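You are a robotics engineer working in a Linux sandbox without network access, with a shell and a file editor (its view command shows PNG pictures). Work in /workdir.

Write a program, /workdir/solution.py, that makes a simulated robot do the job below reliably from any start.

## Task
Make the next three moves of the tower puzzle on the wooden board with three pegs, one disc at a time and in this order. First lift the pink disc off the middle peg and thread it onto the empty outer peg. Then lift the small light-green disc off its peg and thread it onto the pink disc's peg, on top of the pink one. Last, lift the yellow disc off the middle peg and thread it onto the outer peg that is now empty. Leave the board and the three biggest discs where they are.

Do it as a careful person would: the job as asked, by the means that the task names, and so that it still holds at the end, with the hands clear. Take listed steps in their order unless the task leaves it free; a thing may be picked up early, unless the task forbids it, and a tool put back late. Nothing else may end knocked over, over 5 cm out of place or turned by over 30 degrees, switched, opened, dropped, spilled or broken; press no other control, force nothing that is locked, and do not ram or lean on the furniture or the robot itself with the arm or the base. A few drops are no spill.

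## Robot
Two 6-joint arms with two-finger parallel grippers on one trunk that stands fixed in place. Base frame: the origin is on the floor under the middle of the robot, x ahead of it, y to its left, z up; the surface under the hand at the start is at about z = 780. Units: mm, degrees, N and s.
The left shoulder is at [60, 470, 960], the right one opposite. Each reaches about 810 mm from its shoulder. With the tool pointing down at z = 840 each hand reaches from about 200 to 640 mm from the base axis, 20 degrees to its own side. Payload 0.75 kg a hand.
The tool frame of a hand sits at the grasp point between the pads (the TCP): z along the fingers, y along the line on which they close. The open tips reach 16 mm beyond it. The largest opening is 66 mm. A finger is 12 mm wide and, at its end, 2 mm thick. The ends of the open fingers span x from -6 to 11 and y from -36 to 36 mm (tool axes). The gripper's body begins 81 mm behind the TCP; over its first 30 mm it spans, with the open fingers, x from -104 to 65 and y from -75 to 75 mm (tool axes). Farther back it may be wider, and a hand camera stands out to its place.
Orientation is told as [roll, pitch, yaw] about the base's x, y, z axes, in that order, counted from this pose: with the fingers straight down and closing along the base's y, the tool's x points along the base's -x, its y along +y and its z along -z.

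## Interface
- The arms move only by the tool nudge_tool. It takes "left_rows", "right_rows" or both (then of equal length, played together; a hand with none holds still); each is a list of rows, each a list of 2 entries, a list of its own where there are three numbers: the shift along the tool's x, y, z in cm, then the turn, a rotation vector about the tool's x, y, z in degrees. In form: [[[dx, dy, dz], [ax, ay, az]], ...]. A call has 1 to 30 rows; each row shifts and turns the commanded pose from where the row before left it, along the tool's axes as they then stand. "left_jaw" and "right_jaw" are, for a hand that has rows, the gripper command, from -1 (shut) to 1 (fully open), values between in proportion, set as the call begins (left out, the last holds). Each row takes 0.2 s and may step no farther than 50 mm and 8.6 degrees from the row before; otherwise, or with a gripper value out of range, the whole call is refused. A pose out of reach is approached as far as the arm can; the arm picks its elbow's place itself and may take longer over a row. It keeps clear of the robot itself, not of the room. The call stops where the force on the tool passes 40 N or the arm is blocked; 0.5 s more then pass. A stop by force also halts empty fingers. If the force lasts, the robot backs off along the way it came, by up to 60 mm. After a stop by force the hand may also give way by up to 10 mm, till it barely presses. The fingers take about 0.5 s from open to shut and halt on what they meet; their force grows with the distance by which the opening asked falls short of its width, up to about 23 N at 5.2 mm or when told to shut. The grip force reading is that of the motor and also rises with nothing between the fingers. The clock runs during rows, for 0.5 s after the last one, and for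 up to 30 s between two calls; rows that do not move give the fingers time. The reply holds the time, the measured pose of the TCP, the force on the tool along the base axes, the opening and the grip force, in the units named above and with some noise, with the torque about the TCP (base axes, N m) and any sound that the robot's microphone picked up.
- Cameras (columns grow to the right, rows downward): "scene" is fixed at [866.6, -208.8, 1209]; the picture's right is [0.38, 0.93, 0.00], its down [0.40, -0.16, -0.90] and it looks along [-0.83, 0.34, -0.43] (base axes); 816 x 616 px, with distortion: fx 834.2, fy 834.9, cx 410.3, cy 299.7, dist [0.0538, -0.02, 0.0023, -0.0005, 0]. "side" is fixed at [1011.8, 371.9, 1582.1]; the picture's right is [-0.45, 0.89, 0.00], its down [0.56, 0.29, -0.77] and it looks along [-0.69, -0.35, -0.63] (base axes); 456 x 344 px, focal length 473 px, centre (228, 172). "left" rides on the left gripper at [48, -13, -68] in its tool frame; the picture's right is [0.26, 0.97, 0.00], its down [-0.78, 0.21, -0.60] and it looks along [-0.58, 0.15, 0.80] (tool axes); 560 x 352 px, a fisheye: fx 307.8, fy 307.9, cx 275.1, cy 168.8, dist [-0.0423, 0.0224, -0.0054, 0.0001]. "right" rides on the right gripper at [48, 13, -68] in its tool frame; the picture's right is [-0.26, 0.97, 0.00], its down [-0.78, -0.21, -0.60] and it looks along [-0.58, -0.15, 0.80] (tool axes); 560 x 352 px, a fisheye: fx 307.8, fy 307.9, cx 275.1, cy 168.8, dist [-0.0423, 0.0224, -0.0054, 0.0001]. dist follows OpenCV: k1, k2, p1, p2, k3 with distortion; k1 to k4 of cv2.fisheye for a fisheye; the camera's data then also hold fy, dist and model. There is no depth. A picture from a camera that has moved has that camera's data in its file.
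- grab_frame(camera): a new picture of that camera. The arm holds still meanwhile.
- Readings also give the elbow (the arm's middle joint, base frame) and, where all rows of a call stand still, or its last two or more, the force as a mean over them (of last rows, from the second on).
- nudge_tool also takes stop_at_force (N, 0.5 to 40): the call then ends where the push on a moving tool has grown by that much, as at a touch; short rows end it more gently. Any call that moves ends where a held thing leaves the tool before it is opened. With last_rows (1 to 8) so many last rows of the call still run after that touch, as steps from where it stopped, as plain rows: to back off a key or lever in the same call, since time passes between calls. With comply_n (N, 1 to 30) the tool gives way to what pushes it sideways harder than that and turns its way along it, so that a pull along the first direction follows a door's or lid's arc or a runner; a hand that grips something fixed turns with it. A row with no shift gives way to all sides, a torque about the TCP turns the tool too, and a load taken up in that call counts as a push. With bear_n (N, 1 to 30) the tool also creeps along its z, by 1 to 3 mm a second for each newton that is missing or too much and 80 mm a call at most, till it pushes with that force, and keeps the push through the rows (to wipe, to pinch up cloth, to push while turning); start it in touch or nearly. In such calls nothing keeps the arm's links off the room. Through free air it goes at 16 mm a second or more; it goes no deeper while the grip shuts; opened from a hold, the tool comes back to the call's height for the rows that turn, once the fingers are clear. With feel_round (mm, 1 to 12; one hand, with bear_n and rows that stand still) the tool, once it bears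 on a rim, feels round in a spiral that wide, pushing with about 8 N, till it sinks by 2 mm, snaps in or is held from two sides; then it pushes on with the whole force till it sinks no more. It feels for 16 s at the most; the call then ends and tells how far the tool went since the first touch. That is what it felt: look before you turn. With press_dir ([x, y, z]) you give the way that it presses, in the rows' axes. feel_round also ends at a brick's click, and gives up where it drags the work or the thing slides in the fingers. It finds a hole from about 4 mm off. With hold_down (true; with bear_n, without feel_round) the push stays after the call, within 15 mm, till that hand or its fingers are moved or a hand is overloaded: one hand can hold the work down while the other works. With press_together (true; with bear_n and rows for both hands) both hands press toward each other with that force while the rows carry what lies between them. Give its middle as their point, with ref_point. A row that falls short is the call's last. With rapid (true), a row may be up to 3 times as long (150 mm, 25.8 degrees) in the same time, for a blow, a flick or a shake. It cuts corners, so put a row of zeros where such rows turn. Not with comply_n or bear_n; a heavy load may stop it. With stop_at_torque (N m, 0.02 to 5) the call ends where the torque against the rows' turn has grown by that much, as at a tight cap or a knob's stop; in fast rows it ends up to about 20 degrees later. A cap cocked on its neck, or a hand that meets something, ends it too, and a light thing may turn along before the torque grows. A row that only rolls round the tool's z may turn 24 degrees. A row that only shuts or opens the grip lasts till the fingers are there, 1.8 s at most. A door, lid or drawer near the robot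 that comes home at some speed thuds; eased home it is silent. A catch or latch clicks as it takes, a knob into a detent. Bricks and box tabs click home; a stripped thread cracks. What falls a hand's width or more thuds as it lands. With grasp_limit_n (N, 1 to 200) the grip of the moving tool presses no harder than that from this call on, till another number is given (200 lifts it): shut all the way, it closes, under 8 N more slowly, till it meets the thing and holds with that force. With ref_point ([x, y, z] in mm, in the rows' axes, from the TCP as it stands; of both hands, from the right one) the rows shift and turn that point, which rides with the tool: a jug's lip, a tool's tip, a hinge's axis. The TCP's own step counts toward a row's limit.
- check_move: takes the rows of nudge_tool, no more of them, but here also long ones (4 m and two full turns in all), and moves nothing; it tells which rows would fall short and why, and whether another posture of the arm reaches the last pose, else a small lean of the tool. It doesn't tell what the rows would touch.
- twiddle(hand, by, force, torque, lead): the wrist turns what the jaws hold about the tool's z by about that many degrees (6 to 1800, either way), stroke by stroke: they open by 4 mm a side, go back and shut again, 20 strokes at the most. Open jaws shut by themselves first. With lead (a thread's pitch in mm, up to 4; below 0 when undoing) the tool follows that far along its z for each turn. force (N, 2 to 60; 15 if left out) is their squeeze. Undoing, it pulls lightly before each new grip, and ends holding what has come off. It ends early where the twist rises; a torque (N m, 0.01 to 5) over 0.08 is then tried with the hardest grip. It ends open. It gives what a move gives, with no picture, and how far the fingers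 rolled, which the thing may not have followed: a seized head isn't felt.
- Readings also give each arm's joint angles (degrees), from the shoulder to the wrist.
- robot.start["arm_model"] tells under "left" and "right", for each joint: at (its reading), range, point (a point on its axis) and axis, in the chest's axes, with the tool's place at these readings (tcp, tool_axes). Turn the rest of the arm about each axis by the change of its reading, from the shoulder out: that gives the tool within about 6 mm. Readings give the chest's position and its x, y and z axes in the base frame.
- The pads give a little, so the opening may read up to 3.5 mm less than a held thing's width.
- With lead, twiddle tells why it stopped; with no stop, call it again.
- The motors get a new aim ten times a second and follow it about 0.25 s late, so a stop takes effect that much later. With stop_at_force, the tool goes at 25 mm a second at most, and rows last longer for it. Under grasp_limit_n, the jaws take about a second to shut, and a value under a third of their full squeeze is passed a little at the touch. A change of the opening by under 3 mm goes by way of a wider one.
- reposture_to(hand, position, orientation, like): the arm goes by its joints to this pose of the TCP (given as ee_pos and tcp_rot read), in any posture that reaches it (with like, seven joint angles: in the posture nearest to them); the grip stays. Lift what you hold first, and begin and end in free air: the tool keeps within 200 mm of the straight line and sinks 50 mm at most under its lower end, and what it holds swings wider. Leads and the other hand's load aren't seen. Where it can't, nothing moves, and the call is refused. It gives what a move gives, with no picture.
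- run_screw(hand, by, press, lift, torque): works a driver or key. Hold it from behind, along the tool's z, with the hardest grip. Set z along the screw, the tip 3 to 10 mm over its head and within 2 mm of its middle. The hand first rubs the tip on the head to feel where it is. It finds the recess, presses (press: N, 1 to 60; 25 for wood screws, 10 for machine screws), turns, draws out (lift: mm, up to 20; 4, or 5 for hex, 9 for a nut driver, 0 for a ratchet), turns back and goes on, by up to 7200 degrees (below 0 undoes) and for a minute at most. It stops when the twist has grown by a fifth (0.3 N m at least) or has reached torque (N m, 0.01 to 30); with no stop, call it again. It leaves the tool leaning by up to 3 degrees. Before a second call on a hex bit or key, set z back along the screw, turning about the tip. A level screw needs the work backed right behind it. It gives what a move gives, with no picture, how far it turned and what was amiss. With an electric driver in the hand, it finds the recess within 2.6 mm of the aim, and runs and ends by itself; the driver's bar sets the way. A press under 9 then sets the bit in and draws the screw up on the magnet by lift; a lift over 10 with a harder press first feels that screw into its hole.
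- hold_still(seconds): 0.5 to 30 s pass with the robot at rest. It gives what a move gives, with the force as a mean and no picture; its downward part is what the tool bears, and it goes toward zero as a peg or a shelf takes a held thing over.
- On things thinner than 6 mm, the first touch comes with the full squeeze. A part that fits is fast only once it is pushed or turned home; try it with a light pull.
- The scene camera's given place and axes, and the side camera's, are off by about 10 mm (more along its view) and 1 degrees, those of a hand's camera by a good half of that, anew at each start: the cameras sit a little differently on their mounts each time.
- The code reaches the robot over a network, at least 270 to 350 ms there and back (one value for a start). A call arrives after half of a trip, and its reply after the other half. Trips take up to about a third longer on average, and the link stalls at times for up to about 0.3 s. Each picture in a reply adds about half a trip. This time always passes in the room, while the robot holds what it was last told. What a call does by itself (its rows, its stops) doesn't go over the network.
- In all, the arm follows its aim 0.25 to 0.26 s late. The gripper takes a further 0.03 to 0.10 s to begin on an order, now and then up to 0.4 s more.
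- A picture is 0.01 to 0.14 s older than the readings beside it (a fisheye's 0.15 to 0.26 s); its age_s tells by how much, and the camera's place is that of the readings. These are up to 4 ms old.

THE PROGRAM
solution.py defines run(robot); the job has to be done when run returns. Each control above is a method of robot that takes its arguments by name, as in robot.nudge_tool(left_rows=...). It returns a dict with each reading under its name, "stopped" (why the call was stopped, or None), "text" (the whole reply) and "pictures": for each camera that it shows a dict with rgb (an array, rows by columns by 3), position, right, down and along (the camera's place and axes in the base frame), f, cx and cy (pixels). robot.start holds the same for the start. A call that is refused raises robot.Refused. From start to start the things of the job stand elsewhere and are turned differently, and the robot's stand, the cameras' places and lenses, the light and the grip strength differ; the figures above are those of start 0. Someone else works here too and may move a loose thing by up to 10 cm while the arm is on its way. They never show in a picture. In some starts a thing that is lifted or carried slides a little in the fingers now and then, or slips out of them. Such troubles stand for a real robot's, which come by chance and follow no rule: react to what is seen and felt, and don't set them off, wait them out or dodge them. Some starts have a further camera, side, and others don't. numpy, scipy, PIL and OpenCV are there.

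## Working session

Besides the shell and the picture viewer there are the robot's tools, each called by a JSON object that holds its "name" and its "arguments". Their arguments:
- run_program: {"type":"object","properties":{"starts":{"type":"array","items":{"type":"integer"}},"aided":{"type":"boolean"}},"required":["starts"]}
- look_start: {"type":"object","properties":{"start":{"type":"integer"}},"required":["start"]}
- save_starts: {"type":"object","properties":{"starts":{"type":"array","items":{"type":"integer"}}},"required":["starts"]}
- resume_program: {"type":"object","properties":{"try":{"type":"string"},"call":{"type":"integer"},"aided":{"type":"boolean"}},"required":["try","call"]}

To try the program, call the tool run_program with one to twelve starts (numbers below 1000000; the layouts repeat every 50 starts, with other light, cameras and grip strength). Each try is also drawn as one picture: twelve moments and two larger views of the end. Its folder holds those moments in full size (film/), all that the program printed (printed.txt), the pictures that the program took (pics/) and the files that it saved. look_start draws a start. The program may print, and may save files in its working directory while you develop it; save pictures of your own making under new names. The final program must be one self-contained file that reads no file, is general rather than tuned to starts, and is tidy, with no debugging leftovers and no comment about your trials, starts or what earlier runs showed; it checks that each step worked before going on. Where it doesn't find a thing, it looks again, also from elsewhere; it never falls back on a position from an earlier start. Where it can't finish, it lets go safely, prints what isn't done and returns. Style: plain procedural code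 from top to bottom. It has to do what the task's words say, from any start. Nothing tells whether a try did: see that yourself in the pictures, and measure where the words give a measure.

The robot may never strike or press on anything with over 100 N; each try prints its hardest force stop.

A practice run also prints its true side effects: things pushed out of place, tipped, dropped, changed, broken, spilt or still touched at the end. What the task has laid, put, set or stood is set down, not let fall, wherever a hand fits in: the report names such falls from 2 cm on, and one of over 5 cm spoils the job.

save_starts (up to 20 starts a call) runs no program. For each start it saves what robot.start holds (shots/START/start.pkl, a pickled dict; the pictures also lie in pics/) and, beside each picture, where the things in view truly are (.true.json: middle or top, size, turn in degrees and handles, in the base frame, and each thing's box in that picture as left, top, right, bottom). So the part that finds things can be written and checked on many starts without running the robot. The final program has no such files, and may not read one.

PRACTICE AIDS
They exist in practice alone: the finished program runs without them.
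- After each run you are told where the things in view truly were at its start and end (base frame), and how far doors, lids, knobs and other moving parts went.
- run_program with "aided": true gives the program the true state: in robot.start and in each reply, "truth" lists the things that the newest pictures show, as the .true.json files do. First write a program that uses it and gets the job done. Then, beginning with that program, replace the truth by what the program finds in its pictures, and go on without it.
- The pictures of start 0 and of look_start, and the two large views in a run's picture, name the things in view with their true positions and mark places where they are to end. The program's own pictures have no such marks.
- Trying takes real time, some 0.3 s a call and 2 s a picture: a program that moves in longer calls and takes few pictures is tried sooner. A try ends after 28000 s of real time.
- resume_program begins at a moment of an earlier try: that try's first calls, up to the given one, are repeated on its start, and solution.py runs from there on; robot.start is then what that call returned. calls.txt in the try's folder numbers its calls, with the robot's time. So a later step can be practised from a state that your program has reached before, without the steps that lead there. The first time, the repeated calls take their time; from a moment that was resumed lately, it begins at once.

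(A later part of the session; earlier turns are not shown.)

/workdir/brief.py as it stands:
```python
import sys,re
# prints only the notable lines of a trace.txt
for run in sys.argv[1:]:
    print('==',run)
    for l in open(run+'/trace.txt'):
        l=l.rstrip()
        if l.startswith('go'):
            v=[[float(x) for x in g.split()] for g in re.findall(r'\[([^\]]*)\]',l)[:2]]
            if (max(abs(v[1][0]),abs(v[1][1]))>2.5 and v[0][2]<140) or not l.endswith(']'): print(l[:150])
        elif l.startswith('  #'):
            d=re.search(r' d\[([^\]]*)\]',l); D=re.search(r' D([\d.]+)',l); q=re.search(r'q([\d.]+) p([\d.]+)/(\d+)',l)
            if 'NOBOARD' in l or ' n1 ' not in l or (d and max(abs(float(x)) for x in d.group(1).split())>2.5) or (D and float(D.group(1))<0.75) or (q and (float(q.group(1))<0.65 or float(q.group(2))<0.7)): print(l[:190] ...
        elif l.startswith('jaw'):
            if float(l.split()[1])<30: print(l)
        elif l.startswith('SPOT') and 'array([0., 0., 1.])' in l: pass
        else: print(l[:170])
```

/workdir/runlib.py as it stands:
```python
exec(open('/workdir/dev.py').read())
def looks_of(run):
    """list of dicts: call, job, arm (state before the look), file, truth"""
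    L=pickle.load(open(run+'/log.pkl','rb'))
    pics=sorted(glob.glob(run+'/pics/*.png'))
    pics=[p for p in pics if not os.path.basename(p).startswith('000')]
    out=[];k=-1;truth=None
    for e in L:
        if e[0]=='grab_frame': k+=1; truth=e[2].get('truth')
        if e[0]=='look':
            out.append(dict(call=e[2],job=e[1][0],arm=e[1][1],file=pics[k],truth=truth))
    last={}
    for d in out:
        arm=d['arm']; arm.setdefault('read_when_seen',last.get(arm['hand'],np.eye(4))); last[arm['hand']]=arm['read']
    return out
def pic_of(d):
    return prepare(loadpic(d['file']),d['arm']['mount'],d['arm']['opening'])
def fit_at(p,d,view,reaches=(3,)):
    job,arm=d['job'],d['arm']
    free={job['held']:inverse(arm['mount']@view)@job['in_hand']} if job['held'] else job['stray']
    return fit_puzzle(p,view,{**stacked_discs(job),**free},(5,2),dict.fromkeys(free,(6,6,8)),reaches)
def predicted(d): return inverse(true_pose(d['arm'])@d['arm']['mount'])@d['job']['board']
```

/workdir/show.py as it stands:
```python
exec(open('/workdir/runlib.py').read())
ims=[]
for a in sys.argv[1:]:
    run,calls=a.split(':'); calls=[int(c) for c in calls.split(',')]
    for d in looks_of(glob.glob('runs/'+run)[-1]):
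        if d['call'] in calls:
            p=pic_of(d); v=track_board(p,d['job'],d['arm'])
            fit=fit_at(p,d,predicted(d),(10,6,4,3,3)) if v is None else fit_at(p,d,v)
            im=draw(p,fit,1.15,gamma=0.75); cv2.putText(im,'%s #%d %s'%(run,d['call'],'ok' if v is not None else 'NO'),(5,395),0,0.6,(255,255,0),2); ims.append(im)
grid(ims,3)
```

{"name": "run_program", "arguments": {"starts": [3,20,41,2,5,7,14,21,34,39,24,31], "aided": true}}

```text
start 3: the program ran to its end; ended at 238 s after 165 calls; force stops 0; side effects: none; picture: runs/008_start3/film.png
truly, at the start (base frame, mm): pink disc middle [258.0, 75.0, 861.0], turned -22.0 degrees; left peg top [261.0, 143.0, 792.0], turned -92.0 degrees; small green disc middle [255.0, 7.0, 800.0], turned -90.0 degrees; yellow disc middle [258.0, 75.0, 846.0], turned -39.0 degrees; right peg top [255.0, 7.0, 792.0], turned -92.0 degrees; large green disc middle [258.0, 75.0, 831.0], turned -56.0 degrees; orange disc middle [258.0, 75.0, 815.0], turned -73.0 degrees; blue disc middle [258.0, 74.0, 800.0], turned -90.0 degrees; wooden peg board middle [258.0, 75.0, 852.0], turned -92.0 degrees; terminal cover middle [553.0, 317.0, 816.0], turned to -0.0 degrees (shut 0.0, open 85.0); red stop button middle [580.0, 423.0, 869.0], slid to 0.0 (shut 0.0, open 4.0); power unit middle [623.0, 364.0, 818.0], turned -90.0 degrees; black capacitor middle [685.0, 408.0, 863.0], turned -90.0 degrees; small grey parts bag middle [642.0, 511.0, 786.0]; servo plug middle [660.0, 532.0, 821.0], turned -8.0 degrees
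truly, at the end (base frame, mm): pink disc middle [263.0, 143.0, 800.0], turned -37.0 degrees; left peg top [262.0, 143.0, 792.0], turned -92.0 degrees; small green disc middle [262.0, 144.0, 815.0], turned -127.0 degrees; yellow disc middle [255.0, 7.0, 800.0], turned -19.0 degrees; right peg top [256.0, 7.0, 792.0], turned -92.0 degrees; red stop button middle [580.0, 423.0, 869.0], slid to 0.0 (shut 0.0, open 4.0); terminal cover middle [553.0, 317.0, 816.0], turned to -0.0 degrees (shut 0.0, open 85.0); power unit middle [623.0, 364.0, 818.0], turned -90.0 degrees; black capacitor middle [685.0, 408.0, 863.0], turned -90.0 degrees; large green disc middle [259.0, 75.0, 831.0], turned -56.0 degrees; orange disc middle [259.0, 75.0, 815.0], turned -73.0 degrees; blue disc middle [258.0, 74.0, 800.0], turned -90.0 degrees; wooden peg board middle [259.0, 75.0, 852.0], turned -92.0 degrees
truly, parts that move: terminal cover turns from 0 (shut) to 85 (open) degrees: -0 at the start, -0 to -0 on the way, -0 at the end; red stop button slides from 0 (shut) to 4 (open) mm: 0 at the start, 0 to 0 on the way, 0 at the end
#164 All three moves are made.
#165 real time 494

start 20: the program ran to its end; ended at 234 s after 167 calls; force stops 0; side effects: none; picture: runs/008_start20/film.png
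truly, at the start (base frame, mm): pink disc middle [291.0, 25.0, 861.0], turned -22.0 degrees; left peg top [294.0, 93.0, 792.0], turned -92.0 degrees; small green disc middle [288.0, -43.0, 800.0], turned -90.0 degrees; yellow disc middle [292.0, 24.0, 846.0], turned -39.0 degrees; right peg top [288.0, -43.0, 792.0], turned -92.0 degrees; large green disc middle [291.0, 25.0, 831.0], turned -56.0 degrees; orange disc middle [292.0, 25.0, 815.0], turned -73.0 degrees; blue disc middle [291.0, 24.0, 800.0], turned -90.0 degrees; wooden peg board middle [291.0, 25.0, 852.0], turned -92.0 degrees; terminal cover middle [553.0, 267.0, 816.0], turned to -0.0 degrees (shut 0.0, open 85.0); red stop button middle [580.0, 373.0, 869.0], slid to 0.0 (shut 0.0, open 4.0)
truly, at the end (base frame, mm): pink disc middle [297.0, 92.0, 800.0], turned -42.0 degrees; left peg top [296.0, 92.0, 792.0], turned -93.0 degrees; small green disc middle [297.0, 92.0, 815.0], turned -117.0 degrees; yellow disc middle [290.0, -45.0, 800.0], turned -25.0 degrees; right peg top [289.0, -44.0, 792.0], turned -93.0 degrees; red stop button middle [580.0, 373.0, 869.0], slid to 0.0 (shut 0.0, open 4.0); terminal cover middle [553.0, 267.0, 816.0], turned to -0.0 degrees (shut 0.0, open 85.0); black capacitor middle [685.0, 358.0, 863.0], turned -90.0 degrees; power unit middle [623.0, 314.0, 818.0], turned -90.0 degrees
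truly, parts that move: terminal cover turns from 0 (shut) to 85 (open) degrees: -0 at the start, -0 to -0 on the way, -0 at the end; red stop button slides from 0 (shut) to 4 (open) mm: 0 at the start, 0 to 0 on the way, 0 at the end
#165 All three moves are made.
#167 real time 514

start 41: the program ran to its end; ended at 222 s after 161 calls; force stops 0; side effects: none; picture: runs/008_start41/film.png
truly, at the start (base frame, mm): pink disc middle [471.0, 55.0, 861.0], turned -22.0 degrees; left peg top [474.0, 123.0, 792.0], turned -92.0 degrees; small green disc middle [468.0, -13.0, 800.0], turned -90.0 degrees; yellow disc middle [472.0, 55.0, 846.0], turned -39.0 degrees; right peg top [468.0, -13.0, 792.0], turned -92.0 degrees; large green disc middle [471.0, 55.0, 831.0], turned -56.0 degrees; orange disc middle [471.0, 55.0, 815.0], turned -73.0 degrees; blue disc middle [471.0, 54.0, 800.0], turned -90.0 degrees; wooden peg board middle [471.0, 55.0, 852.0], turned -92.0 degrees; terminal cover middle [603.0, 267.0, 816.0], turned to -0.0 degrees (shut 0.0, open 85.0); red stop button middle [630.0, 373.0, 869.0], slid to 0.0 (shut 0.0, open 4.0); power unit middle [673.0, 314.0, 818.0], turned -90.0 degrees
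truly, at the end (base frame, mm): pink disc middle [474.0, 124.0, 800.0], turned -36.0 degrees; left peg top [473.0, 124.0, 792.0], turned -92.0 degrees; small green disc middle [471.0, 125.0, 815.0], turned -116.0 degrees; yellow disc middle [469.0, -12.0, 800.0], turned -37.0 degrees; right peg top [468.0, -12.0, 792.0], turned -92.0 degrees; red stop button middle [630.0, 373.0, 869.0], slid to 0.0 (shut 0.0, open 4.0); terminal cover middle [603.0, 267.0, 816.0], turned to -0.0 degrees (shut 0.0, open 85.0)
truly, parts that move: terminal cover turns from 0 (shut) to 85 (open) degrees: -0 at the start, -0 to -0 on the way, -0 at the end; red stop button slides from 0 (shut) to 4 (open) mm: 0 at the start, 0 to 0 on the way, 0 at the end
#159 All three moves are made.
#161 real time 443

start 2: the program ran to its end; ended at 260 s after 182 calls; force stops 0; side effects: none; picture: runs/008_start2/film.png
truly, at the start (base frame, mm): pink disc middle [471.0, -115.0, 861.0], turned -22.0 degrees; left peg top [474.0, -47.0, 792.0], turned -92.0 degrees; small green disc middle [468.0, -183.0, 800.0], turned -90.0 degrees; yellow disc middle [472.0, -115.0, 846.0], turned -39.0 degrees; right peg top [468.0, -183.0, 792.0], turned -92.0 degrees; large green disc middle [471.0, -115.0, 831.0], turned -56.0 degrees; orange disc middle [471.0, -115.0, 815.0], turned -73.0 degrees; blue disc middle [471.0, -116.0, 800.0], turned -90.0 degrees; wooden peg board middle [471.0, -115.0, 852.0], turned -92.0 degrees; terminal cover middle [603.0, 217.0, 816.0], turned to -0.0 degrees (shut 0.0, open 85.0); red stop button middle [630.0, 323.0, 869.0], slid to 0.0 (shut 0.0, open 4.0); mains cord middle [723.0, -121.0, 783.0]; power unit middle [673.0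, 264.0, 818.0], turned -90.0 degrees
truly, at the end (base frame, mm): pink disc middle [474.0, -47.0, 800.0], turned -39.0 degrees; left peg top [473.0, -48.0, 792.0], turned -92.0 degrees; small green disc middle [473.0, -49.0, 815.0], turned -116.0 degrees; yellow disc middle [469.0, -186.0, 800.0], turned -27.0 degrees; right peg top [468.0, -185.0, 792.0], turned -92.0 degrees; red stop button middle [630.0, 323.0, 869.0], slid to 0.0 (shut 0.0, open 4.0); large green disc middle [470.0, -117.0, 831.0], turned -56.0 degrees; orange disc middle [471.0, -116.0, 815.0], turned -73.0 degrees; blue disc middle [470.0, -117.0, 800.0], turned -90.0 degrees; terminal cover middle [603.0, 217.0, 816.0], turned to -0.0 degrees (shut 0.0, open 85.0); wooden peg board middle [470.0, -116.0, 852.0], turned -92.0 degrees
truly, parts that move: terminal cover turns from 0 (shut) to 85 (open) degrees: -0 at the start, -0 to -0 on the way, -0 at the end; red stop button slides from 0 (shut) to 4 (open) mm: 0 at the start, 0 to 0 on the way, 0 at the end
#180 All three moves are made.
#182 real time 487

start 5: the program ran to its end; ended at 223 s after 161 calls; force stops 0; side effects: none; picture: runs/008_start5/film.png
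truly, at the start (base frame, mm): pink disc middle [350.0, 75.0, 861.0], turned -22.0 degrees; left peg top [353.0, 143.0, 792.0], turned -92.0 degrees; small green disc middle [347.0, 7.0, 800.0], turned -90.0 degrees; yellow disc middle [351.0, 75.0, 846.0], turned -39.0 degrees; right peg top [347.0, 7.0, 792.0], turned -92.0 degrees; large green disc middle [350.0, 75.0, 831.0], turned -56.0 degrees; orange disc middle [350.0, 75.0, 815.0], turned -73.0 degrees; blue disc middle [350.0, 74.0, 800.0], turned -90.0 degrees; wooden peg board middle [350.0, 75.0, 852.0], turned -92.0 degrees; terminal cover middle [553.0, 317.0, 816.0], turned to -0.0 degrees (shut 0.0, open 85.0); mains cord middle [673.0, -21.0, 783.0]; power unit middle [623.0, 364.0, 818.0], turned -90.0 degrees; black capacitor middle [685.0, 408.0, 863.0], turned -90.0 degrees
truly, at the end (base frame, mm): pink disc middle [353.0, 141.0, 800.0], turned -42.0 degrees; left peg top [353.0, 141.0, 792.0], turned -92.0 degrees; small green disc middle [352.0, 140.0, 815.0], turned -119.0 degrees; yellow disc middle [348.0, 5.0, 800.0], turned -14.0 degrees; right peg top [348.0, 5.0, 792.0], turned -92.0 degrees; terminal cover middle [553.0, 317.0, 816.0], turned to -0.0 degrees (shut 0.0, open 85.0); power unit middle [623.0, 364.0, 818.0], turned -90.0 degrees; large green disc middle [351.0, 73.0, 831.0], turned -56.0 degrees; orange disc middle [352.0, 73.0, 815.0], turned -73.0 degrees; blue disc middle [350.0, 73.0, 800.0], turned -90.0 degrees; wooden peg board middle [351.0, 73.0, 852.0], turned -92.0 degrees
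truly, parts that move: terminal cover turns from 0 (shut) to 85 (open) degrees: -0 at the start, -0 to -0 on the way, -0 at the end; red stop button slides from 0 (shut) to 4 (open) mm: 0 at the start, 0 to 0 on the way, 0 at the end
#159 All three moves are made.
#161 real time 479

start 7: the program ran to its end; ended at 274 s after 200 calls; force stops 0; side effects: none; picture: runs/008_start7/film.png
truly, at the start (base frame, mm): pink disc middle [421.0, -40.0, 861.0], turned -22.0 degrees; left peg top [424.0, 28.0, 792.0], turned -92.0 degrees; small green disc middle [418.0, -108.0, 800.0], turned -90.0 degrees; yellow disc middle [422.0, -40.0, 846.0], turned -39.0 degrees; right peg top [418.0, -108.0, 792.0], turned -92.0 degrees; large green disc middle [421.0, -40.0, 831.0], turned -56.0 degrees; orange disc middle [421.0, -40.0, 815.0], turned -73.0 degrees; blue disc middle [421.0, -41.0, 800.0], turned -90.0 degrees; wooden peg board middle [421.0, -40.0, 852.0], turned -92.0 degrees; terminal cover middle [553.0, 167.0, 816.0], turned to -0.0 degrees (shut 0.0, open 85.0); red stop button middle [580.0, 273.0, 869.0], slid to 0.0 (shut 0.0, open 4.0); power unit middle [623.0, 214.0, 818.0], turned -90.0 degrees; mains cord middle [673.0, -171.0, 783.0]; black capacitor middle [685.0, 258.0, 863.0], turned -90.0 degrees; small grey parts bag middle [642.0, 361.0, 786.0]
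truly, at the end (base frame, mm): pink disc middle [418.0, 30.0, 800.0], turned -24.0 degrees; left peg top [419.0, 30.0, 792.0], turned -91.0 degrees; small green disc middle [418.0, 29.0, 815.0], turned -104.0 degrees; yellow disc middle [418.0, -106.0, 800.0], turned -23.0 degrees; right peg top [416.0, -106.0, 792.0], turned -91.0 degrees; red stop button middle [580.0, 273.0, 869.0], slid to 0.0 (shut 0.0, open 4.0); servo plug middle [660.0, 382.0, 821.0], turned -8.0 degrees; servo drive middle [667.0, 431.0, 819.0], turned -98.0 degrees; terminal cover middle [553.0, 167.0, 816.0], turned to -0.0 degrees (shut 0.0, open 85.0); small grey parts bag middle [642.0, 361.0, 786.0]; black capacitor middle [685.0, 258.0, 863.0], turned -90.0 degrees
truly, parts that move: terminal cover turns from 0 (shut) to 85 (open) degrees: -0 at the start, -0 to -0 on the way, -0 at the end; red stop button slides from 0 (shut) to 4 (open) mm: 0 at the start, 0 to 0 on the way, 0 at the end
#68 The pink disc: the camera has lost sight of it.
#79 The pink disc: the camera has lost sight of it.
#198 All three moves are made.
#200 real time 574

start 14: the program ran to its end; ended at 237 s after 175 calls; force stops 0; side effects: none; picture: runs/008_start14/film.png
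truly, at the start (base frame, mm): pink disc middle [309.0, 75.0, 861.0], turned -22.0 degrees; left peg top [312.0, 143.0, 792.0], turned -92.0 degrees; small green disc middle [306.0, 7.0, 800.0], turned -90.0 degrees; yellow disc middle [310.0, 74.0, 846.0], turned -39.0 degrees; right peg top [306.0, 7.0, 792.0], turned -92.0 degrees; large green disc middle [309.0, 75.0, 831.0], turned -56.0 degrees; orange disc middle [310.0, 75.0, 815.0], turned -73.0 degrees; blue disc middle [309.0, 74.0, 800.0], turned -90.0 degrees; wooden peg board middle [309.0, 75.0, 852.0], turned -92.0 degrees; terminal cover middle [553.0, 317.0, 816.0], turned to -0.0 degrees (shut 0.0, open 85.0); mains cord middle [673.0, -21.0, 783.0]; red stop button middle [581.0, 423.0, 869.0], slid to 0.0 (shut 0.0, open 4.0)
truly, at the end (base frame, mm): pink disc middle [309.0, 139.0, 800.0], turned -41.0 degrees; left peg top [308.0, 138.0, 792.0], turned -91.0 degrees; small green disc middle [309.0, 137.0, 815.0], turned -133.0 degrees; yellow disc middle [305.0, 1.0, 800.0], turned -15.0 degrees; right peg top [305.0, 2.0, 792.0], turned -91.0 degrees; red stop button middle [581.0, 423.0, 869.0], slid to 0.0 (shut 0.0, open 4.0); terminal cover middle [553.0, 317.0, 816.0], turned to -0.0 degrees (shut 0.0, open 85.0); power unit middle [623.0, 364.0, 818.0], turned -90.0 degrees; black capacitor middle [685.0, 408.0, 863.0], turned -90.0 degrees; large green disc middle [305.0, 70.0, 831.0], turned -55.0 degrees; orange disc middle [306.0, 71.0, 815.0], turned -72.0 degrees; blue disc middle [306.0, 70.0, 800.0], turned -89.0 degrees; servo drive middle [667.0, 581.0, 819.0], turned -98.0 degrees; wooden peg board middle [306.0, 70.0, 852.0], turned -91.0 degrees
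truly, parts that move: terminal cover turns from 0 (shut) to 85 (open) degrees: -0 at the start, -0 to -0 on the way, -0 at the end; red stop button slides from 0 (shut) to 4 (open) mm: 0 at the start, 0 to 0 on the way, 0 at the end
#173 All three moves are made.
#175 real time 479

start 21: the program ran to its end; ended at 237 s after 172 calls; force stops 0; side effects: none; picture: runs/008_start21/film.png
truly, at the start (base frame, mm): pink disc middle [421.0, -131.0, 861.0], turned -22.0 degrees; left peg top [424.0, -63.0, 792.0], turned -92.0 degrees; small green disc middle [418.0, -199.0, 800.0], turned -90.0 degrees; yellow disc middle [421.0, -132.0, 846.0], turned -39.0 degrees; right peg top [418.0, -199.0, 792.0], turned -92.0 degrees; large green disc middle [421.0, -131.0, 831.0], turned -56.0 degrees; orange disc middle [421.0, -131.0, 815.0], turned -73.0 degrees; blue disc middle [421.0, -132.0, 800.0], turned -90.0 degrees; wooden peg board middle [421.0, -131.0, 852.0], turned -92.0 degrees; terminal cover middle [553.0, 217.0, 816.0], turned to -0.0 degrees (shut 0.0, open 85.0); mains cord middle [673.0, -121.0, 783.0]; red stop button middle [580.0, 323.0, 869.0], slid to 0.0 (shut 0.0, open 4.0); power unit middle [623.0, 264.0, 818.0], turned -90.0 degrees
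truly, at the end (base frame, mm): pink disc middle [424.0, -61.0, 800.0], turned -41.0 degrees; left peg top [425.0, -63.0, 792.0], turned -92.0 degrees; small green disc middle [423.0, -62.0, 815.0], turned -117.0 degrees; yellow disc middle [420.0, -198.0, 800.0], turned -25.0 degrees; right peg top [419.0, -199.0, 792.0], turned -92.0 degrees; red stop button middle [580.0, 323.0, 869.0], slid to 0.0 (shut 0.0, open 4.0); large green disc middle [421.0, -131.0, 831.0], turned -56.0 degrees; orange disc middle [422.0, -130.0, 815.0], turned -73.0 degrees; terminal cover middle [553.0, 217.0, 816.0], turned to -0.0 degrees (shut 0.0, open 85.0); blue disc middle [421.0, -131.0, 800.0], turned -90.0 degrees; wooden peg board middle [422.0, -131.0, 852.0], turned -92.0 degrees; small grey parts bag middle [642.0, 411.0, 786.0]; servo drive middle [667.0, 481.0, 819.0], turned -98.0 degrees; black capacitor middle [685.0, 308.0, 863.0], turned -90.0 degrees; power unit middle [623.0, 264.0, 818.0], turned -90.0 degrees
truly, parts that move: terminal cover turns from 0 (shut) to 85 (open) degrees: -0 at the start, -0 to -0 on the way, -0 at the end; red stop button slides from 0 (shut) to 4 (open) mm: 0 at the start, 0 to 0 on the way, 0 at the end
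#170 All three moves are made.
#172 real time 504

start 34: the program ran to its end; ended at 242 s after 168 calls; force stops 0; side effects: none; picture: runs/008_start34/film.png
truly, at the start (base frame, mm): pink disc middle [421.0, -178.0, 861.0], turned -22.0 degrees; left peg top [424.0, -110.0, 792.0], turned -92.0 degrees; small green disc middle [418.0, -246.0, 800.0], turned -90.0 degrees; yellow disc middle [422.0, -178.0, 846.0], turned -39.0 degrees; right peg top [418.0, -246.0, 792.0], turned -92.0 degrees; large green disc middle [421.0, -178.0, 831.0], turned -56.0 degrees; orange disc middle [421.0, -178.0, 815.0], turned -73.0 degrees; blue disc middle [421.0, -179.0, 800.0], turned -90.0 degrees; wooden peg board middle [421.0, -178.0, 852.0], turned -92.0 degrees; terminal cover middle [553.0, 217.0, 816.0], turned to -0.0 degrees (shut 0.0, open 85.0); mains cord middle [673.0, -121.0, 783.0]
truly, at the end (base frame, mm): pink disc middle [423.0, -111.0, 800.0], turned -52.0 degrees; left peg top [423.0, -111.0, 792.0], turned -93.0 degrees; small green disc middle [424.0, -110.0, 815.0], turned -115.0 degrees; yellow disc middle [418.0, -247.0, 800.0], turned 16.0 degrees; right peg top [417.0, -247.0, 792.0], turned -93.0 degrees; red stop button middle [580.0, 323.0, 869.0], slid to 0.0 (shut 0.0, open 4.0); large green disc middle [419.0, -179.0, 831.0], turned -56.0 degrees; orange disc middle [420.0, -178.0, 815.0], turned -73.0 degrees; blue disc middle [420.0, -179.0, 800.0], turned -90.0 degrees; wooden peg board middle [420.0, -179.0, 852.0], turned -93.0 degrees; terminal cover middle [553.0, 217.0, 816.0], turned to -0.0 degrees (shut 0.0, open 85.0); servo drive middle [667.0, 481.0, 819.0], turned -98.0 degrees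; power unit middle [623.0, 264.0, 818.0], turned -90.0 degrees
truly, parts that move: terminal cover turns from 0 (shut) to 85 (open) degrees: -0 at the start, -0 to -0 on the way, -0 at the end; red stop button slides from 0 (shut) to 4 (open) mm: 0 at the start, 0 to 0 on the way, 0 at the end
#166 All three moves are made.
#168 real time 514

start 39: the program ran to its end; ended at 249 s after 173 calls; force stops 0; side effects: none; picture: runs/008_start39/film.png
truly, at the start (base frame, mm): pink disc middle [471.0, -130.0, 861.0], turned -22.0 degrees; left peg top [474.0, -62.0, 792.0], turned -92.0 degrees; small green disc middle [468.0, -198.0, 800.0], turned -90.0 degrees; yellow disc middle [471.0, -131.0, 846.0], turned -39.0 degrees; right peg top [468.0, -198.0, 792.0], turned -92.0 degrees; large green disc middle [471.0, -130.0, 831.0], turned -56.0 degrees; orange disc middle [471.0, -130.0, 815.0], turned -73.0 degrees; blue disc middle [471.0, -131.0, 800.0], turned -90.0 degrees; wooden peg board middle [471.0, -130.0, 852.0], turned -92.0 degrees; terminal cover middle [603.0, 267.0, 816.0], turned to -0.0 degrees (shut 0.0, open 85.0); mains cord middle [723.0, -71.0, 783.0]
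truly, at the end (base frame, mm): pink disc middle [474.0, -66.0, 800.0], turned -47.0 degrees; left peg top [474.0, -66.0, 792.0], turned -93.0 degrees; small green disc middle [472.0, -66.0, 815.0], turned -124.0 degrees; yellow disc middle [468.0, -202.0, 800.0], turned -36.0 degrees; right peg top [467.0, -202.0, 792.0], turned -93.0 degrees; red stop button middle [630.0, 373.0, 869.0], slid to 0.0 (shut 0.0, open 4.0); large green disc middle [470.0, -134.0, 831.0], turned -56.0 degrees; terminal cover middle [603.0, 267.0, 816.0], turned to -0.0 degrees (shut 0.0, open 85.0); orange disc middle [471.0, -133.0, 815.0], turned -73.0 degrees; blue disc middle [470.0, -134.0, 800.0], turned -90.0 degrees; wooden peg board middle [470.0, -134.0, 852.0], turned -93.0 degrees
truly, parts that move: terminal cover turns from 0 (shut) to 85 (open) degrees: -0 at the start, -0 to -0 on the way, -0 at the end; red stop button slides from 0 (shut) to 4 (open) mm: 0 at the start, 0 to 0 on the way, 0 at the end
#154 The yellow disc: the camera has lost sight of it.
#165 The yellow disc: the camera has lost sight of it.
#171 All three moves are made.
#173 real time 529

start 24: the program ran to its end; ended at 53 s after 28 calls; force stops 0; side effects: none; picture: runs/008_start24/film.png
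truly, at the start (base frame, mm): pink disc middle [353.0, 25.0, 861.0], turned -22.0 degrees; left peg top [356.0, 93.0, 792.0], turned -92.0 degrees; small green disc middle [350.0, -43.0, 800.0], turned -90.0 degrees; yellow disc middle [354.0, 24.0, 846.0], turned -39.0 degrees; right peg top [350.0, -43.0, 792.0], turned -92.0 degrees; large green disc middle [353.0, 25.0, 831.0], turned -56.0 degrees; orange disc middle [354.0, 25.0, 815.0], turned -73.0 degrees; blue disc middle [353.0, 24.0, 800.0], turned -90.0 degrees; wooden peg board middle [353.0, 25.0, 852.0], turned -92.0 degrees; terminal cover middle [603.0, 267.0, 816.0], turned to -0.0 degrees (shut 0.0, open 85.0); red stop button middle [630.0, 373.0, 869.0], slid to 0.0 (shut 0.0, open 4.0); power unit middle [673.0, 314.0, 818.0], turned -90.0 degrees; black capacitor middle [735.0, 358.0, 863.0], turned -90.0 degrees; mains cord middle [723.0, -71.0, 783.0]
truly, at the end (base frame, mm): pink disc middle [353.0, 25.0, 861.0], turned -22.0 degrees; left peg top [356.0, 93.0, 792.0], turned -92.0 degrees; small green disc middle [350.0, -43.0, 800.0], turned -90.0 degrees; yellow disc middle [354.0, 24.0, 846.0], turned -39.0 degrees; right peg top [350.0, -43.0, 792.0], turned -92.0 degrees; large green disc middle [353.0, 25.0, 831.0], turned -56.0 degrees; orange disc middle [354.0, 25.0, 815.0], turned -73.0 degrees; blue disc middle [353.0, 24.0, 800.0], turned -90.0 degrees; wooden peg board middle [353.0, 25.0, 852.0], turned -92.0 degrees; terminal cover middle [603.0, 267.0, 816.0], turned to -0.0 degrees (shut 0.0, open 85.0)
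truly, parts that move: terminal cover turns from 0 (shut) to 85 (open) degrees: -0 at the start, -0 to -0 on the way, -0 at the end; red stop button slides from 0 (shut) to 4 (open) mm: 0 at the start, 0 to 0 on the way, 0 at the end
#28 Not done: the puzzle is nowhere to be seen, so no disc was moved.
#28 real time 141

start 31: the program ran to its end; ended at 247 s after 173 calls; force stops 0; side effects: none; picture: runs/008_start31/film.png
truly, at the start (base frame, mm): pink disc middle [381.0, 75.0, 861.0], turned -22.0 degrees; left peg top [384.0, 143.0, 792.0], turned -92.0 degrees; small green disc middle [378.0, 7.0, 800.0], turned -90.0 degrees; yellow disc middle [382.0, 75.0, 846.0], turned -39.0 degrees; right peg top [378.0, 7.0, 792.0], turned -92.0 degrees; large green disc middle [381.0, 75.0, 831.0], turned -56.0 degrees; orange disc middle [381.0, 75.0, 815.0], turned -73.0 degrees; blue disc middle [381.0, 74.0, 800.0], turned -90.0 degrees; wooden peg board middle [381.0, 75.0, 852.0], turned -92.0 degrees; terminal cover middle [553.0, 317.0, 816.0], turned to -0.0 degrees (shut 0.0, open 85.0); mains cord middle [673.0, -21.0, 783.0]; red stop button middle [580.0, 423.0, 869.0], slid to 0.0 (shut 0.0, open 4.0)
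truly, at the end (base frame, mm): pink disc middle [386.0, 143.0, 800.0], turned -44.0 degrees; left peg top [385.0, 143.0, 792.0], turned -94.0 degrees; small green disc middle [386.0, 144.0, 815.0], turned -117.0 degrees; yellow disc middle [374.0, 7.0, 800.0], turned -23.0 degrees; right peg top [376.0, 8.0, 792.0], turned -94.0 degrees; red stop button middle [580.0, 423.0, 869.0], slid to 0.0 (shut 0.0, open 4.0); terminal cover middle [553.0, 317.0, 816.0], turned to -0.0 degrees (shut 0.0, open 85.0); power unit middle [623.0, 364.0, 818.0], turned -90.0 degrees; large green disc middle [380.0, 76.0, 831.0], turned -58.0 degrees; orange disc middle [381.0, 76.0, 815.0], turned -75.0 degrees; blue disc middle [380.0, 75.0, 800.0], turned -92.0 degrees; wooden peg board middle [381.0, 75.0, 852.0], turned -94.0 degrees
truly, parts that move: terminal cover turns from 0 (shut) to 85 (open) degrees: -0 at the start, -0 to -0 on the way, -0 at the end; red stop button slides from 0 (shut) to 4 (open) mm: 0 at the start, 0 to 0 on the way, 0 at the end
#171 All three moves are made.
#173 real time 539
```

```bash
cd /workdir; cat runs/008_start24/trace.txt | cut -c1-160 | head -12; python3 brief.py runs/008_start7 runs/008_start39 | grep -v "^jaw\|^PLAN put\|^mount\|^room"; python3 show.py 008_start24:3,7 008_start7:67,78 008_start39:153,164
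```

```text
room scene (array([356.5,  21.2]), np.float64(-3.5))  P(353,25,861)/0 S(350,-43,800)/0 Y(354,24,846)/0 W(353,25,852)/0-92.0
mount [ 4.1 -1.4 -7.6] 0.94
  #4 NOBOARD n17 q0.80 p0.88/117 at[-92.6  -5.7 181.4] d[0. 0. 0.] 
room scene (array([355.9,  22.3]), np.float64(-3.6)) 
  #6 NOBOARD n17 q0.80 p0.88/117 at[-91.9  -6.9 181.4] d[0. 0. 0.] 
room scene (array([355.9,  22.2]), np.float64(-3.6)) 
  #9 n1 q0.95 p0.99/137 at[-141.8  -26.3  179.8] d[ 3.   4.2 -1.8] 
  #11 NOBOARD n17 q0.92 p0.93/117 at[-91.2  -4.1 184.6] d[0. 0. 0.] 
room scene (array([355.9,  22.3]), np.float64(-3.6)) 
mount [ 4.1 -1.4 -7.5] 0.97
  #14 n1 q0.91 p1.00/40 at[-153.2  143.4  184.1] d[ 4.4  4.7 -0.3] 
  #16 NOBOARD n17 q0.80 p0.87/117 at[-88.6  -6.2 177.6] d[0. 0. 0.] 
== runs/008_start7
  #4 n1 q1.00 p1.00/124 at[-85.1  -7.1 184. ] d[ 7.3 -5.7  1.5]
PLAN pick pink right 7.8 lean 55 heading -0 board [421.4 -46.2] err 1.4 [-1.  -2.7  4.1]
  #10 n1 q1.00 p1.00/67 at[ -5.    8.3 163. ] d[-6.1  6.8  3.2]
go [ 0.  68.  85.7] [-0.1  2.8  6.2]
  #42 n1 q0.99 p0.99/196 at[ 0.1 68.  91.7] d[ 0.2 -2.9 -0.2] D0.98 tilt[ 1.6 13.6] hand[ 5.5 -0.1 11.6] w36.0  P(424,33,885)/16 S(416,-106,806)/2 Y(421,-37,849)/2 W(420,-36,856)/2-93.0
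go [ 0.  68.  17.6] [-2.4 -3.  -5.9]
  #54 n1 q0.98 p0.95/86 at[-0.  68.  11.5] d[ 2.2  3.  -0.2] D0.98 tilt[ 2.  11.9] hand[ 4.4 -0.1 11.1] w36.5  P(422,29,804)/12 S(416,-108,800)/0 Y(420,-40,846)/0 W(419,-39,852)/0-92.0
  #60 NOBOARD n17 q0.86 p0.79/109 at[-0.5 69.1 10.1] d[0. 0. 0.] D0.95 tilt[ 1.9 11. ] hand[ 4.4 -0.1 10.9] w36.2  P(420,28,802)/12 S(416,-109,800)/0 Y(418,-40,846)/0 W(418,-40,852)/0-92.0
  #67 NOBOARD n17 q0.86 p0.81/109 at[ 0.2 68.3 10.3] d[0. 0. 0.] D0.98 tilt[ 1.1 11.6] hand[ 4.4 -0.1 10.9] w36.2  P(420,29,802)/12
  #68 NOBOARD n17 q0.86 p0.81/108 at[ 0.3 68.3 10.3] d[0. 0. 0.] D0.98 tilt[ 1.1 11.5] hand[ 4.4 -0.1 10.9] w36.2  P(421,29,802)/11 Y(419,-39,846)/0 W(419,-39,852)/0-92.0
The pink disc: the camera has lost sight of it.
  #78 NOBOARD n17 q0.70 p0.90/94 at[ 0.7 69.  10.2] d[0. 0. 0.] D0.98 tilt[ 0.8 11.6] hand[ 4.3 -0.1 10.9] w36.2  P(419,29,802)/12 S(416,-109,800)/0 Y(418,-39,846)/0 W(417,-39,852)/0-91.0
  #79 NOBOARD n17 q0.86 p0.81/108 at[ 0.7 69.  10.2] d[0. 0. 0.] D0.98 tilt[ 0.8 11.6] hand[ 4.3 -0.1 10.9] w36.2
The pink disc: the camera has lost sight of it.
  #86 n1 q0.97 p0.95/132 at[-87.8  -5.9 184.4] d[ 5.3 -6.2 -2.2]  P(418,29,800)/0 S(416,-108,800)/0
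PLAN pick light-green right 3.0 lean 50 heading 10 board [417.8 -46.2] err 1.3 [-1.  -2.9  3. ]
  #92 n1 q1.00 p1.00/80 at[ -5.7 -62.6 152.8] d[-5.8  5.6  2.1]
  #123 n1 q1.00 p1.00/121 at[  1.   66.6 160.2] d[ 1.8 -2.8  1.1] D1.00 tilt[-0.5 -0.6] hand[ 5.5 -0.   9.8] w32.8  S(420,28,953)/0
  #145 n1 q0.94 p0.96/129 at[-87.9  -7.3 180.4] d[ 4.9 -4.4 -2.5]  S(418,29,815)/0
PLAN pick yellow right 4.9 lean 50 heading -0 board [418.1 -45.7] err 0.9 [-1.  -2.9  2.7]
  #151 n1 q1.00 p1.00/73 at[ -4.7   5.3 161. ] d[-5.   4.6  3.2]
  #198 n1 q0.99 p0.98/132 at[-81.4  -8.5 179.9] d[11.4 -6.1  2.1]
All three moves are made.
real time 574
== runs/008_start39
  #4 n1 q0.99 p0.99/127 at[-104.     3.4  182.6] d[-14.1   7.6   1.4]
PLAN pick pink right 1.4 lean 45 heading -0 board [ 472.6 -136.8] err 1.5 [ 1.  -0.7  1.1]
  #10 n1 q1.00 p1.00/84 at[ -2.5  -0.7 157.1] d[-2.6 -0.8 -0.6]
  #54 n1 q0.97 p0.95/121 at[-87.5  -3.1 190.9] d[1.3 0.4 3.2]  P(474,-63,800)/0
PLAN pick light-green right 3.0 lean 50 heading 5 board [ 473.  -136.7] err 1.6 [ 0.9 -0.7  1.2]
  #60 n1 q1.00 p1.00/45 at[ -2.8 -69.5 159.9] d[-3.9 -0.  -0.7]
  #111 n1 q0.94 p0.96/121 at[-86.9  -4.6 187. ] d[ 3.1 -0.6  2.7]
PLAN pick yellow right 6.8 lean 50 heading -0 board [ 472.2 -138.2] err 1.8 [ 0.9 -0.6  1.5]
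  #117 n1 q1.00 p1.00/86 at[ -3.8  -0.3 154.8] d[-3.1  0.5 -1.6]
  #153 NOBOARD n12 q0.85 p0.78/153 at[ -0.3 -68.4 122.7] d[0. 0. 0.] D0.91 tilt[2.7 1.9] hand[ 4.1 -0.1 10.9] w41.8  S(472,-66,815)/0 Y(466,-201,914)/3
  #154 NOBOARD n12 q0.84 p0.78/153 at[ -0.4 -68.4 122.7] d[0. 0. 0.] D0.91 tilt[2.7 1.8] hand[ 4.1 -0.1 10.8] w41.8  Y(466,-201,913)/4
The yellow disc: the camera has lost sight of it.
  #164 NOBOARD n17 q0.43 p0.93/103 at[ -0.3 -68.8   8.4] d[0. 0. 0.] D0.98 tilt[2.6 1.4] hand[ 4.1 -0.2 10.7] w41.8  Y(468,-202,801)/3
  #165 NOBOARD n17 q0.78 p0.82/106 at[ -0.3 -68.8   8.4] d[0. 0. 0.] D0.98 tilt[2.7 1.3] hand[ 4.2 -0.1 10.7] w41.8  Y(467,-202,801)/3
The yellow disc: the camera has lost sight of it.
  #171 n1 q0.97 p0.96/125 at[-86.8   2.3 183.6] d[6.2 3.3 4.8]  P(474,-66,800)/0 Y(468,-202,800)/0 W(470,-134,852)/0-93.0
All three moves are made.
real time 529
```

View /workdir/dbg/z.png

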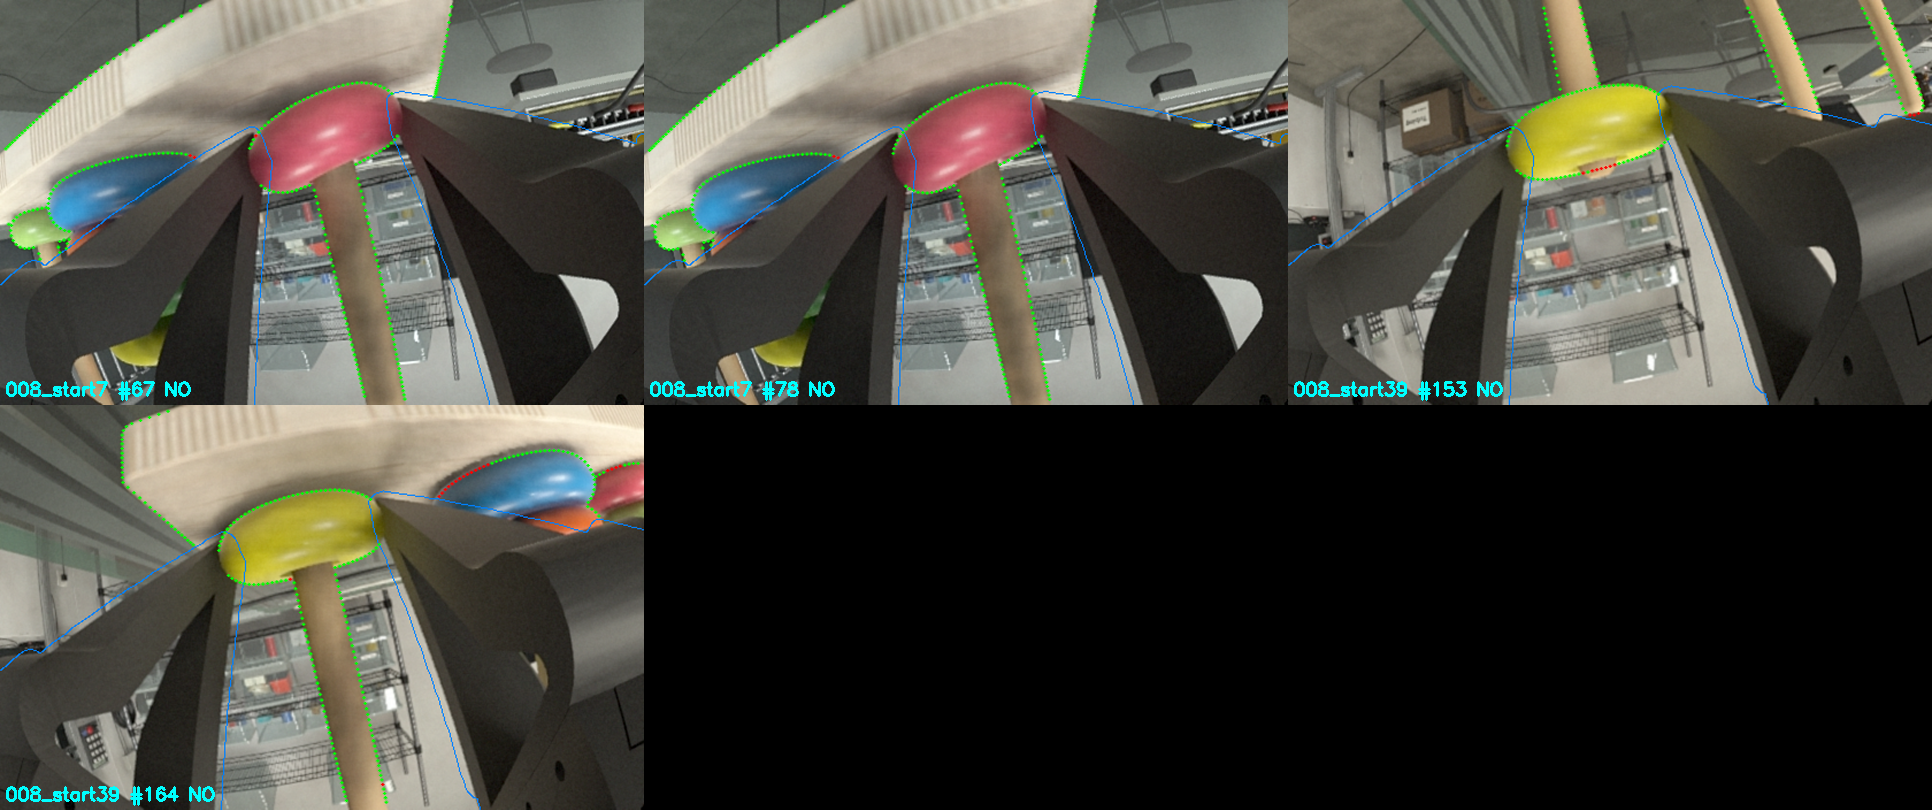

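```bash
cd /workdir && sed -n '/jaw 24.2/,/#60/p' runs/008_start7/trace.txt | cut -c1-190; python3 show.py 008_start24:4,11,16 008_start7:36,38,42
```

```text
jaw 24.2 -> 37.8 30.2 t 34.9
  #23 n1 q0.99 p0.99/209 at[-0.5 -0.4 69.3] d[-0.1  0.4  0.2] D0.97 tilt[-0.8  0.9] hand[ 4.9 -0.  11.6] w37.8  P(420,-40,862)/1 Y(421,-41,846)/0
go [ 0.   0.  75.3] [-0.9  0.9 -1.2] 
go [  0.   0. 102.] [ 0.6  0.9 -0.2] 
  #26 n1 q0.98 p0.97/205 at[  1.    0.2 102.6] d[ 0.6 -0.8  0.9] D0.98 tilt[-0.2  0.7] hand[ 5.  -0.1 11.4] w37.8  P(422,-40,895)/1
go [  0.    0.  130.2] [-0.5 -1.6  0.2] 
  #28 n1 q0.99 p0.99/141 at[ -0.2  -1.4 131. ] d[0.3 0.2 0.5] D0.99 tilt[-0.   0.8] hand[ 5.  -0.  11.4] w37.8  P(421,-42,923)/1
go [  0.    0.  157.8] [-0.7  0.5  0.3] 
  #30 n1 q1.00 p1.00/68 at[ -0.3  -0.  158.5] d[ 0.4 -0.5  0.4] D1.00 tilt[-0.1  1.5] hand[ 5.  -0.  11.4] w37.2  P(421,-40,951)/1 S(418,-109,800)/0
PLAN put 3.3 lean 55 heading -10
go [  0.   68.  157.8] [ 1.2 -0.6  1. ] 
  #32 n1 q0.99 p1.00/130 at[  0.6  64.9 159.4] d[-0.7 -2.4  0.6] D0.99 tilt[-0.7  0.1] hand[ 5.  -0.1 11.5] w37.2  P(424,25,952)/0
PLAN put 3.3 lean 55 heading -10
go [  0.   68.  146.8] [-1.1 -0.2 -1.8] 
  #34 n1 q1.00 p1.00/177 at[ -1.1  67.9 145.1] d[0. 0. 0.] D0.99 tilt[ 0.5 -0.3] hand[ 5.  -0.1 11.4] w37.2  P(423,28,937)/1
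go [  0.   68.  146.8] [ 0.  -0.3 -0.1] 
  #36 n1 q0.99 p0.99/176 at[ -0.   67.7 146.6] d[-0.1 -0.  -0.1] D0.99 tilt[ 0.1 -0.1] hand[ 5.  -0.1 11.4] w37.2  P(424,28,939)/0
go [  0.   68.  124.8] [ 0.5 -0.2  0.8] 
  #38 n1 q0.99 p0.99/184 at[  0.1  68.3 124.8] d[-0.3  0.5 -0.8] D0.99 tilt[ 0.1 -0.3] hand[ 5.  -0.  11.3] w37.2  P(424,28,917)/0
go [ 0. 68. 98.] [ 0.8  1.9 11.4] 
  #40 n1 q0.99 p1.00/191 at[  0.2  68.  108.4] d[-0.5 -1.9 -0.5] D0.98 tilt[ 1.2 13.4] hand[ 5.5 -0.1 11.5] w36.0  P(424,30,901)/15 S(418,-108,803)/1 Y(422,-39,847)/1 W(421,-39,854)/1-92.0
go [ 0.  68.  85.7] [-0.1  2.8  6.2] 
  #42 n1 q0.99 p0.99/196 at[ 0.1 68.  91.7] d[ 0.2 -2.9 -0.2] D0.98 tilt[ 1.6 13.6] hand[ 5.5 -0.1 11.6] w36.0  P(424,33,885)/16 S(416,-106,806)/2 Y(421,-37,849)/2 W(420,-36,856)/2-93.0
go [ 0. 68. 67.] [0.5 0.8 1.7] 
  #44 n1 q0.99 p0.99/187 at[-0.3 68.1 68.2] d[-0.7 -0.8 -0.7] D0.98 tilt[ 2.  13.9] hand[ 5.4 -0.1 11.4] w36.0  P(425,33,862)/17 S(417,-105,808)/3 Y(421,-35,850)/3 W(421,-35,857)/3-93.0
go [ 0.  68.  42.9] [ 0.8 -1.4  4.3] 
  #46 n1 q0.98 p0.98/174 at[-0.1 68.1 49.9] d[-0.8  1.4  1.6] D0.98 tilt[ 1.8 14. ] hand[ 4.6 -0.1 10.7] w36.5  P(426,32,842)/14 S(417,-104,800)/0 Y(422,-36,846)/0 W(422,-36,852)/0-93.0
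go [ 0.  68.  33.8] [ -1.3   0.2 -11. ] 
  #48 n1 q0.99 p1.00/112 at[-0.4 68.  21.7] d[ 0.8 -0.1 -1. ] D0.97 tilt[ 2.6 12. ] hand[ 4.5 -0.1 10.7] w36.5  P(425,32,814)/12 Y(421,-37,846)/0 W(421,-36,852)/0-93.0
go [ 0.  68.  17.6] [-0.5 -0.6 -7.9] 
  #50 n1 q0.97 p0.95/83 at[ 0.  68.1 10.1] d[0.3 0.8 0.4] D1.00 tilt[ 1.3 12.1] hand[ 4.4 -0.1 11. ] w36.5  P(424,32,802)/12 S(417,-105,800)/0
go [ 0.  68.  17.6] [-0.5 -0.2 -7.5] 
  #52 n1 q0.98 p0.98/84 at[-0.1 67.9 10.2] d[0.5 0.1 0. ] D1.00 tilt[ 1.6 11.9] hand[ 4.4 -0.1 10.9] w36.5 
go [ 0.  68.  17.6] [-2.4 -3.  -5.9] 
  #54 n1 q0.98 p0.95/86 at[-0.  68.  11.5] d[ 2.2  3.  -0.2] D0.98 tilt[ 2.  11.9] hand[ 4.4 -0.1 11.1] w36.5  P(422,29,804)/12 S(416,-108,800)/0 Y(420,-40,846)/0 W(419,-39,852)/0-92.0
go [ 0.  68.  17.6] [-1.3 -1.7 -3. ] 
  #56 n1 q0.98 p0.97/90 at[-0.  67.9 14.7] d[ 1.2  1.6 -0.1] D0.98 tilt[ 2.1 11.6] hand[ 4.3 -0.1 11.1] w36.5  P(420,27,807)/12 S(416,-110,800)/0 Y(419,-41,846)/0 W(418,-41,852)/0-92.0
go [ 0. 68.  8.] [ 0.2 -0.3  2.1] 
  #58 n1 q0.98 p0.99/84 at[ 0.1 68.1 10.1] d[0.1 0.4 0. ] D0.98 tilt[ 0.8 12.1] hand[ 4.3 -0.1 10.9] w36.2  P(420,27,802)/12
go [ 0. 68.  8.] [-0.4  1.   2.2] 
  #60 NOBOARD n17 q0.86 p0.79/109 at[-0.5 69.1 10.1] d[0. 0. 0.] D0.95 tilt[ 1.9 11. ] hand[ 4.4 -0.1 10.9] w36.2  P(420,28,802)/12 S(416,-109,800)/0 Y(418,-40,846)/0 W(418,-40,852)/0-92.0
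```

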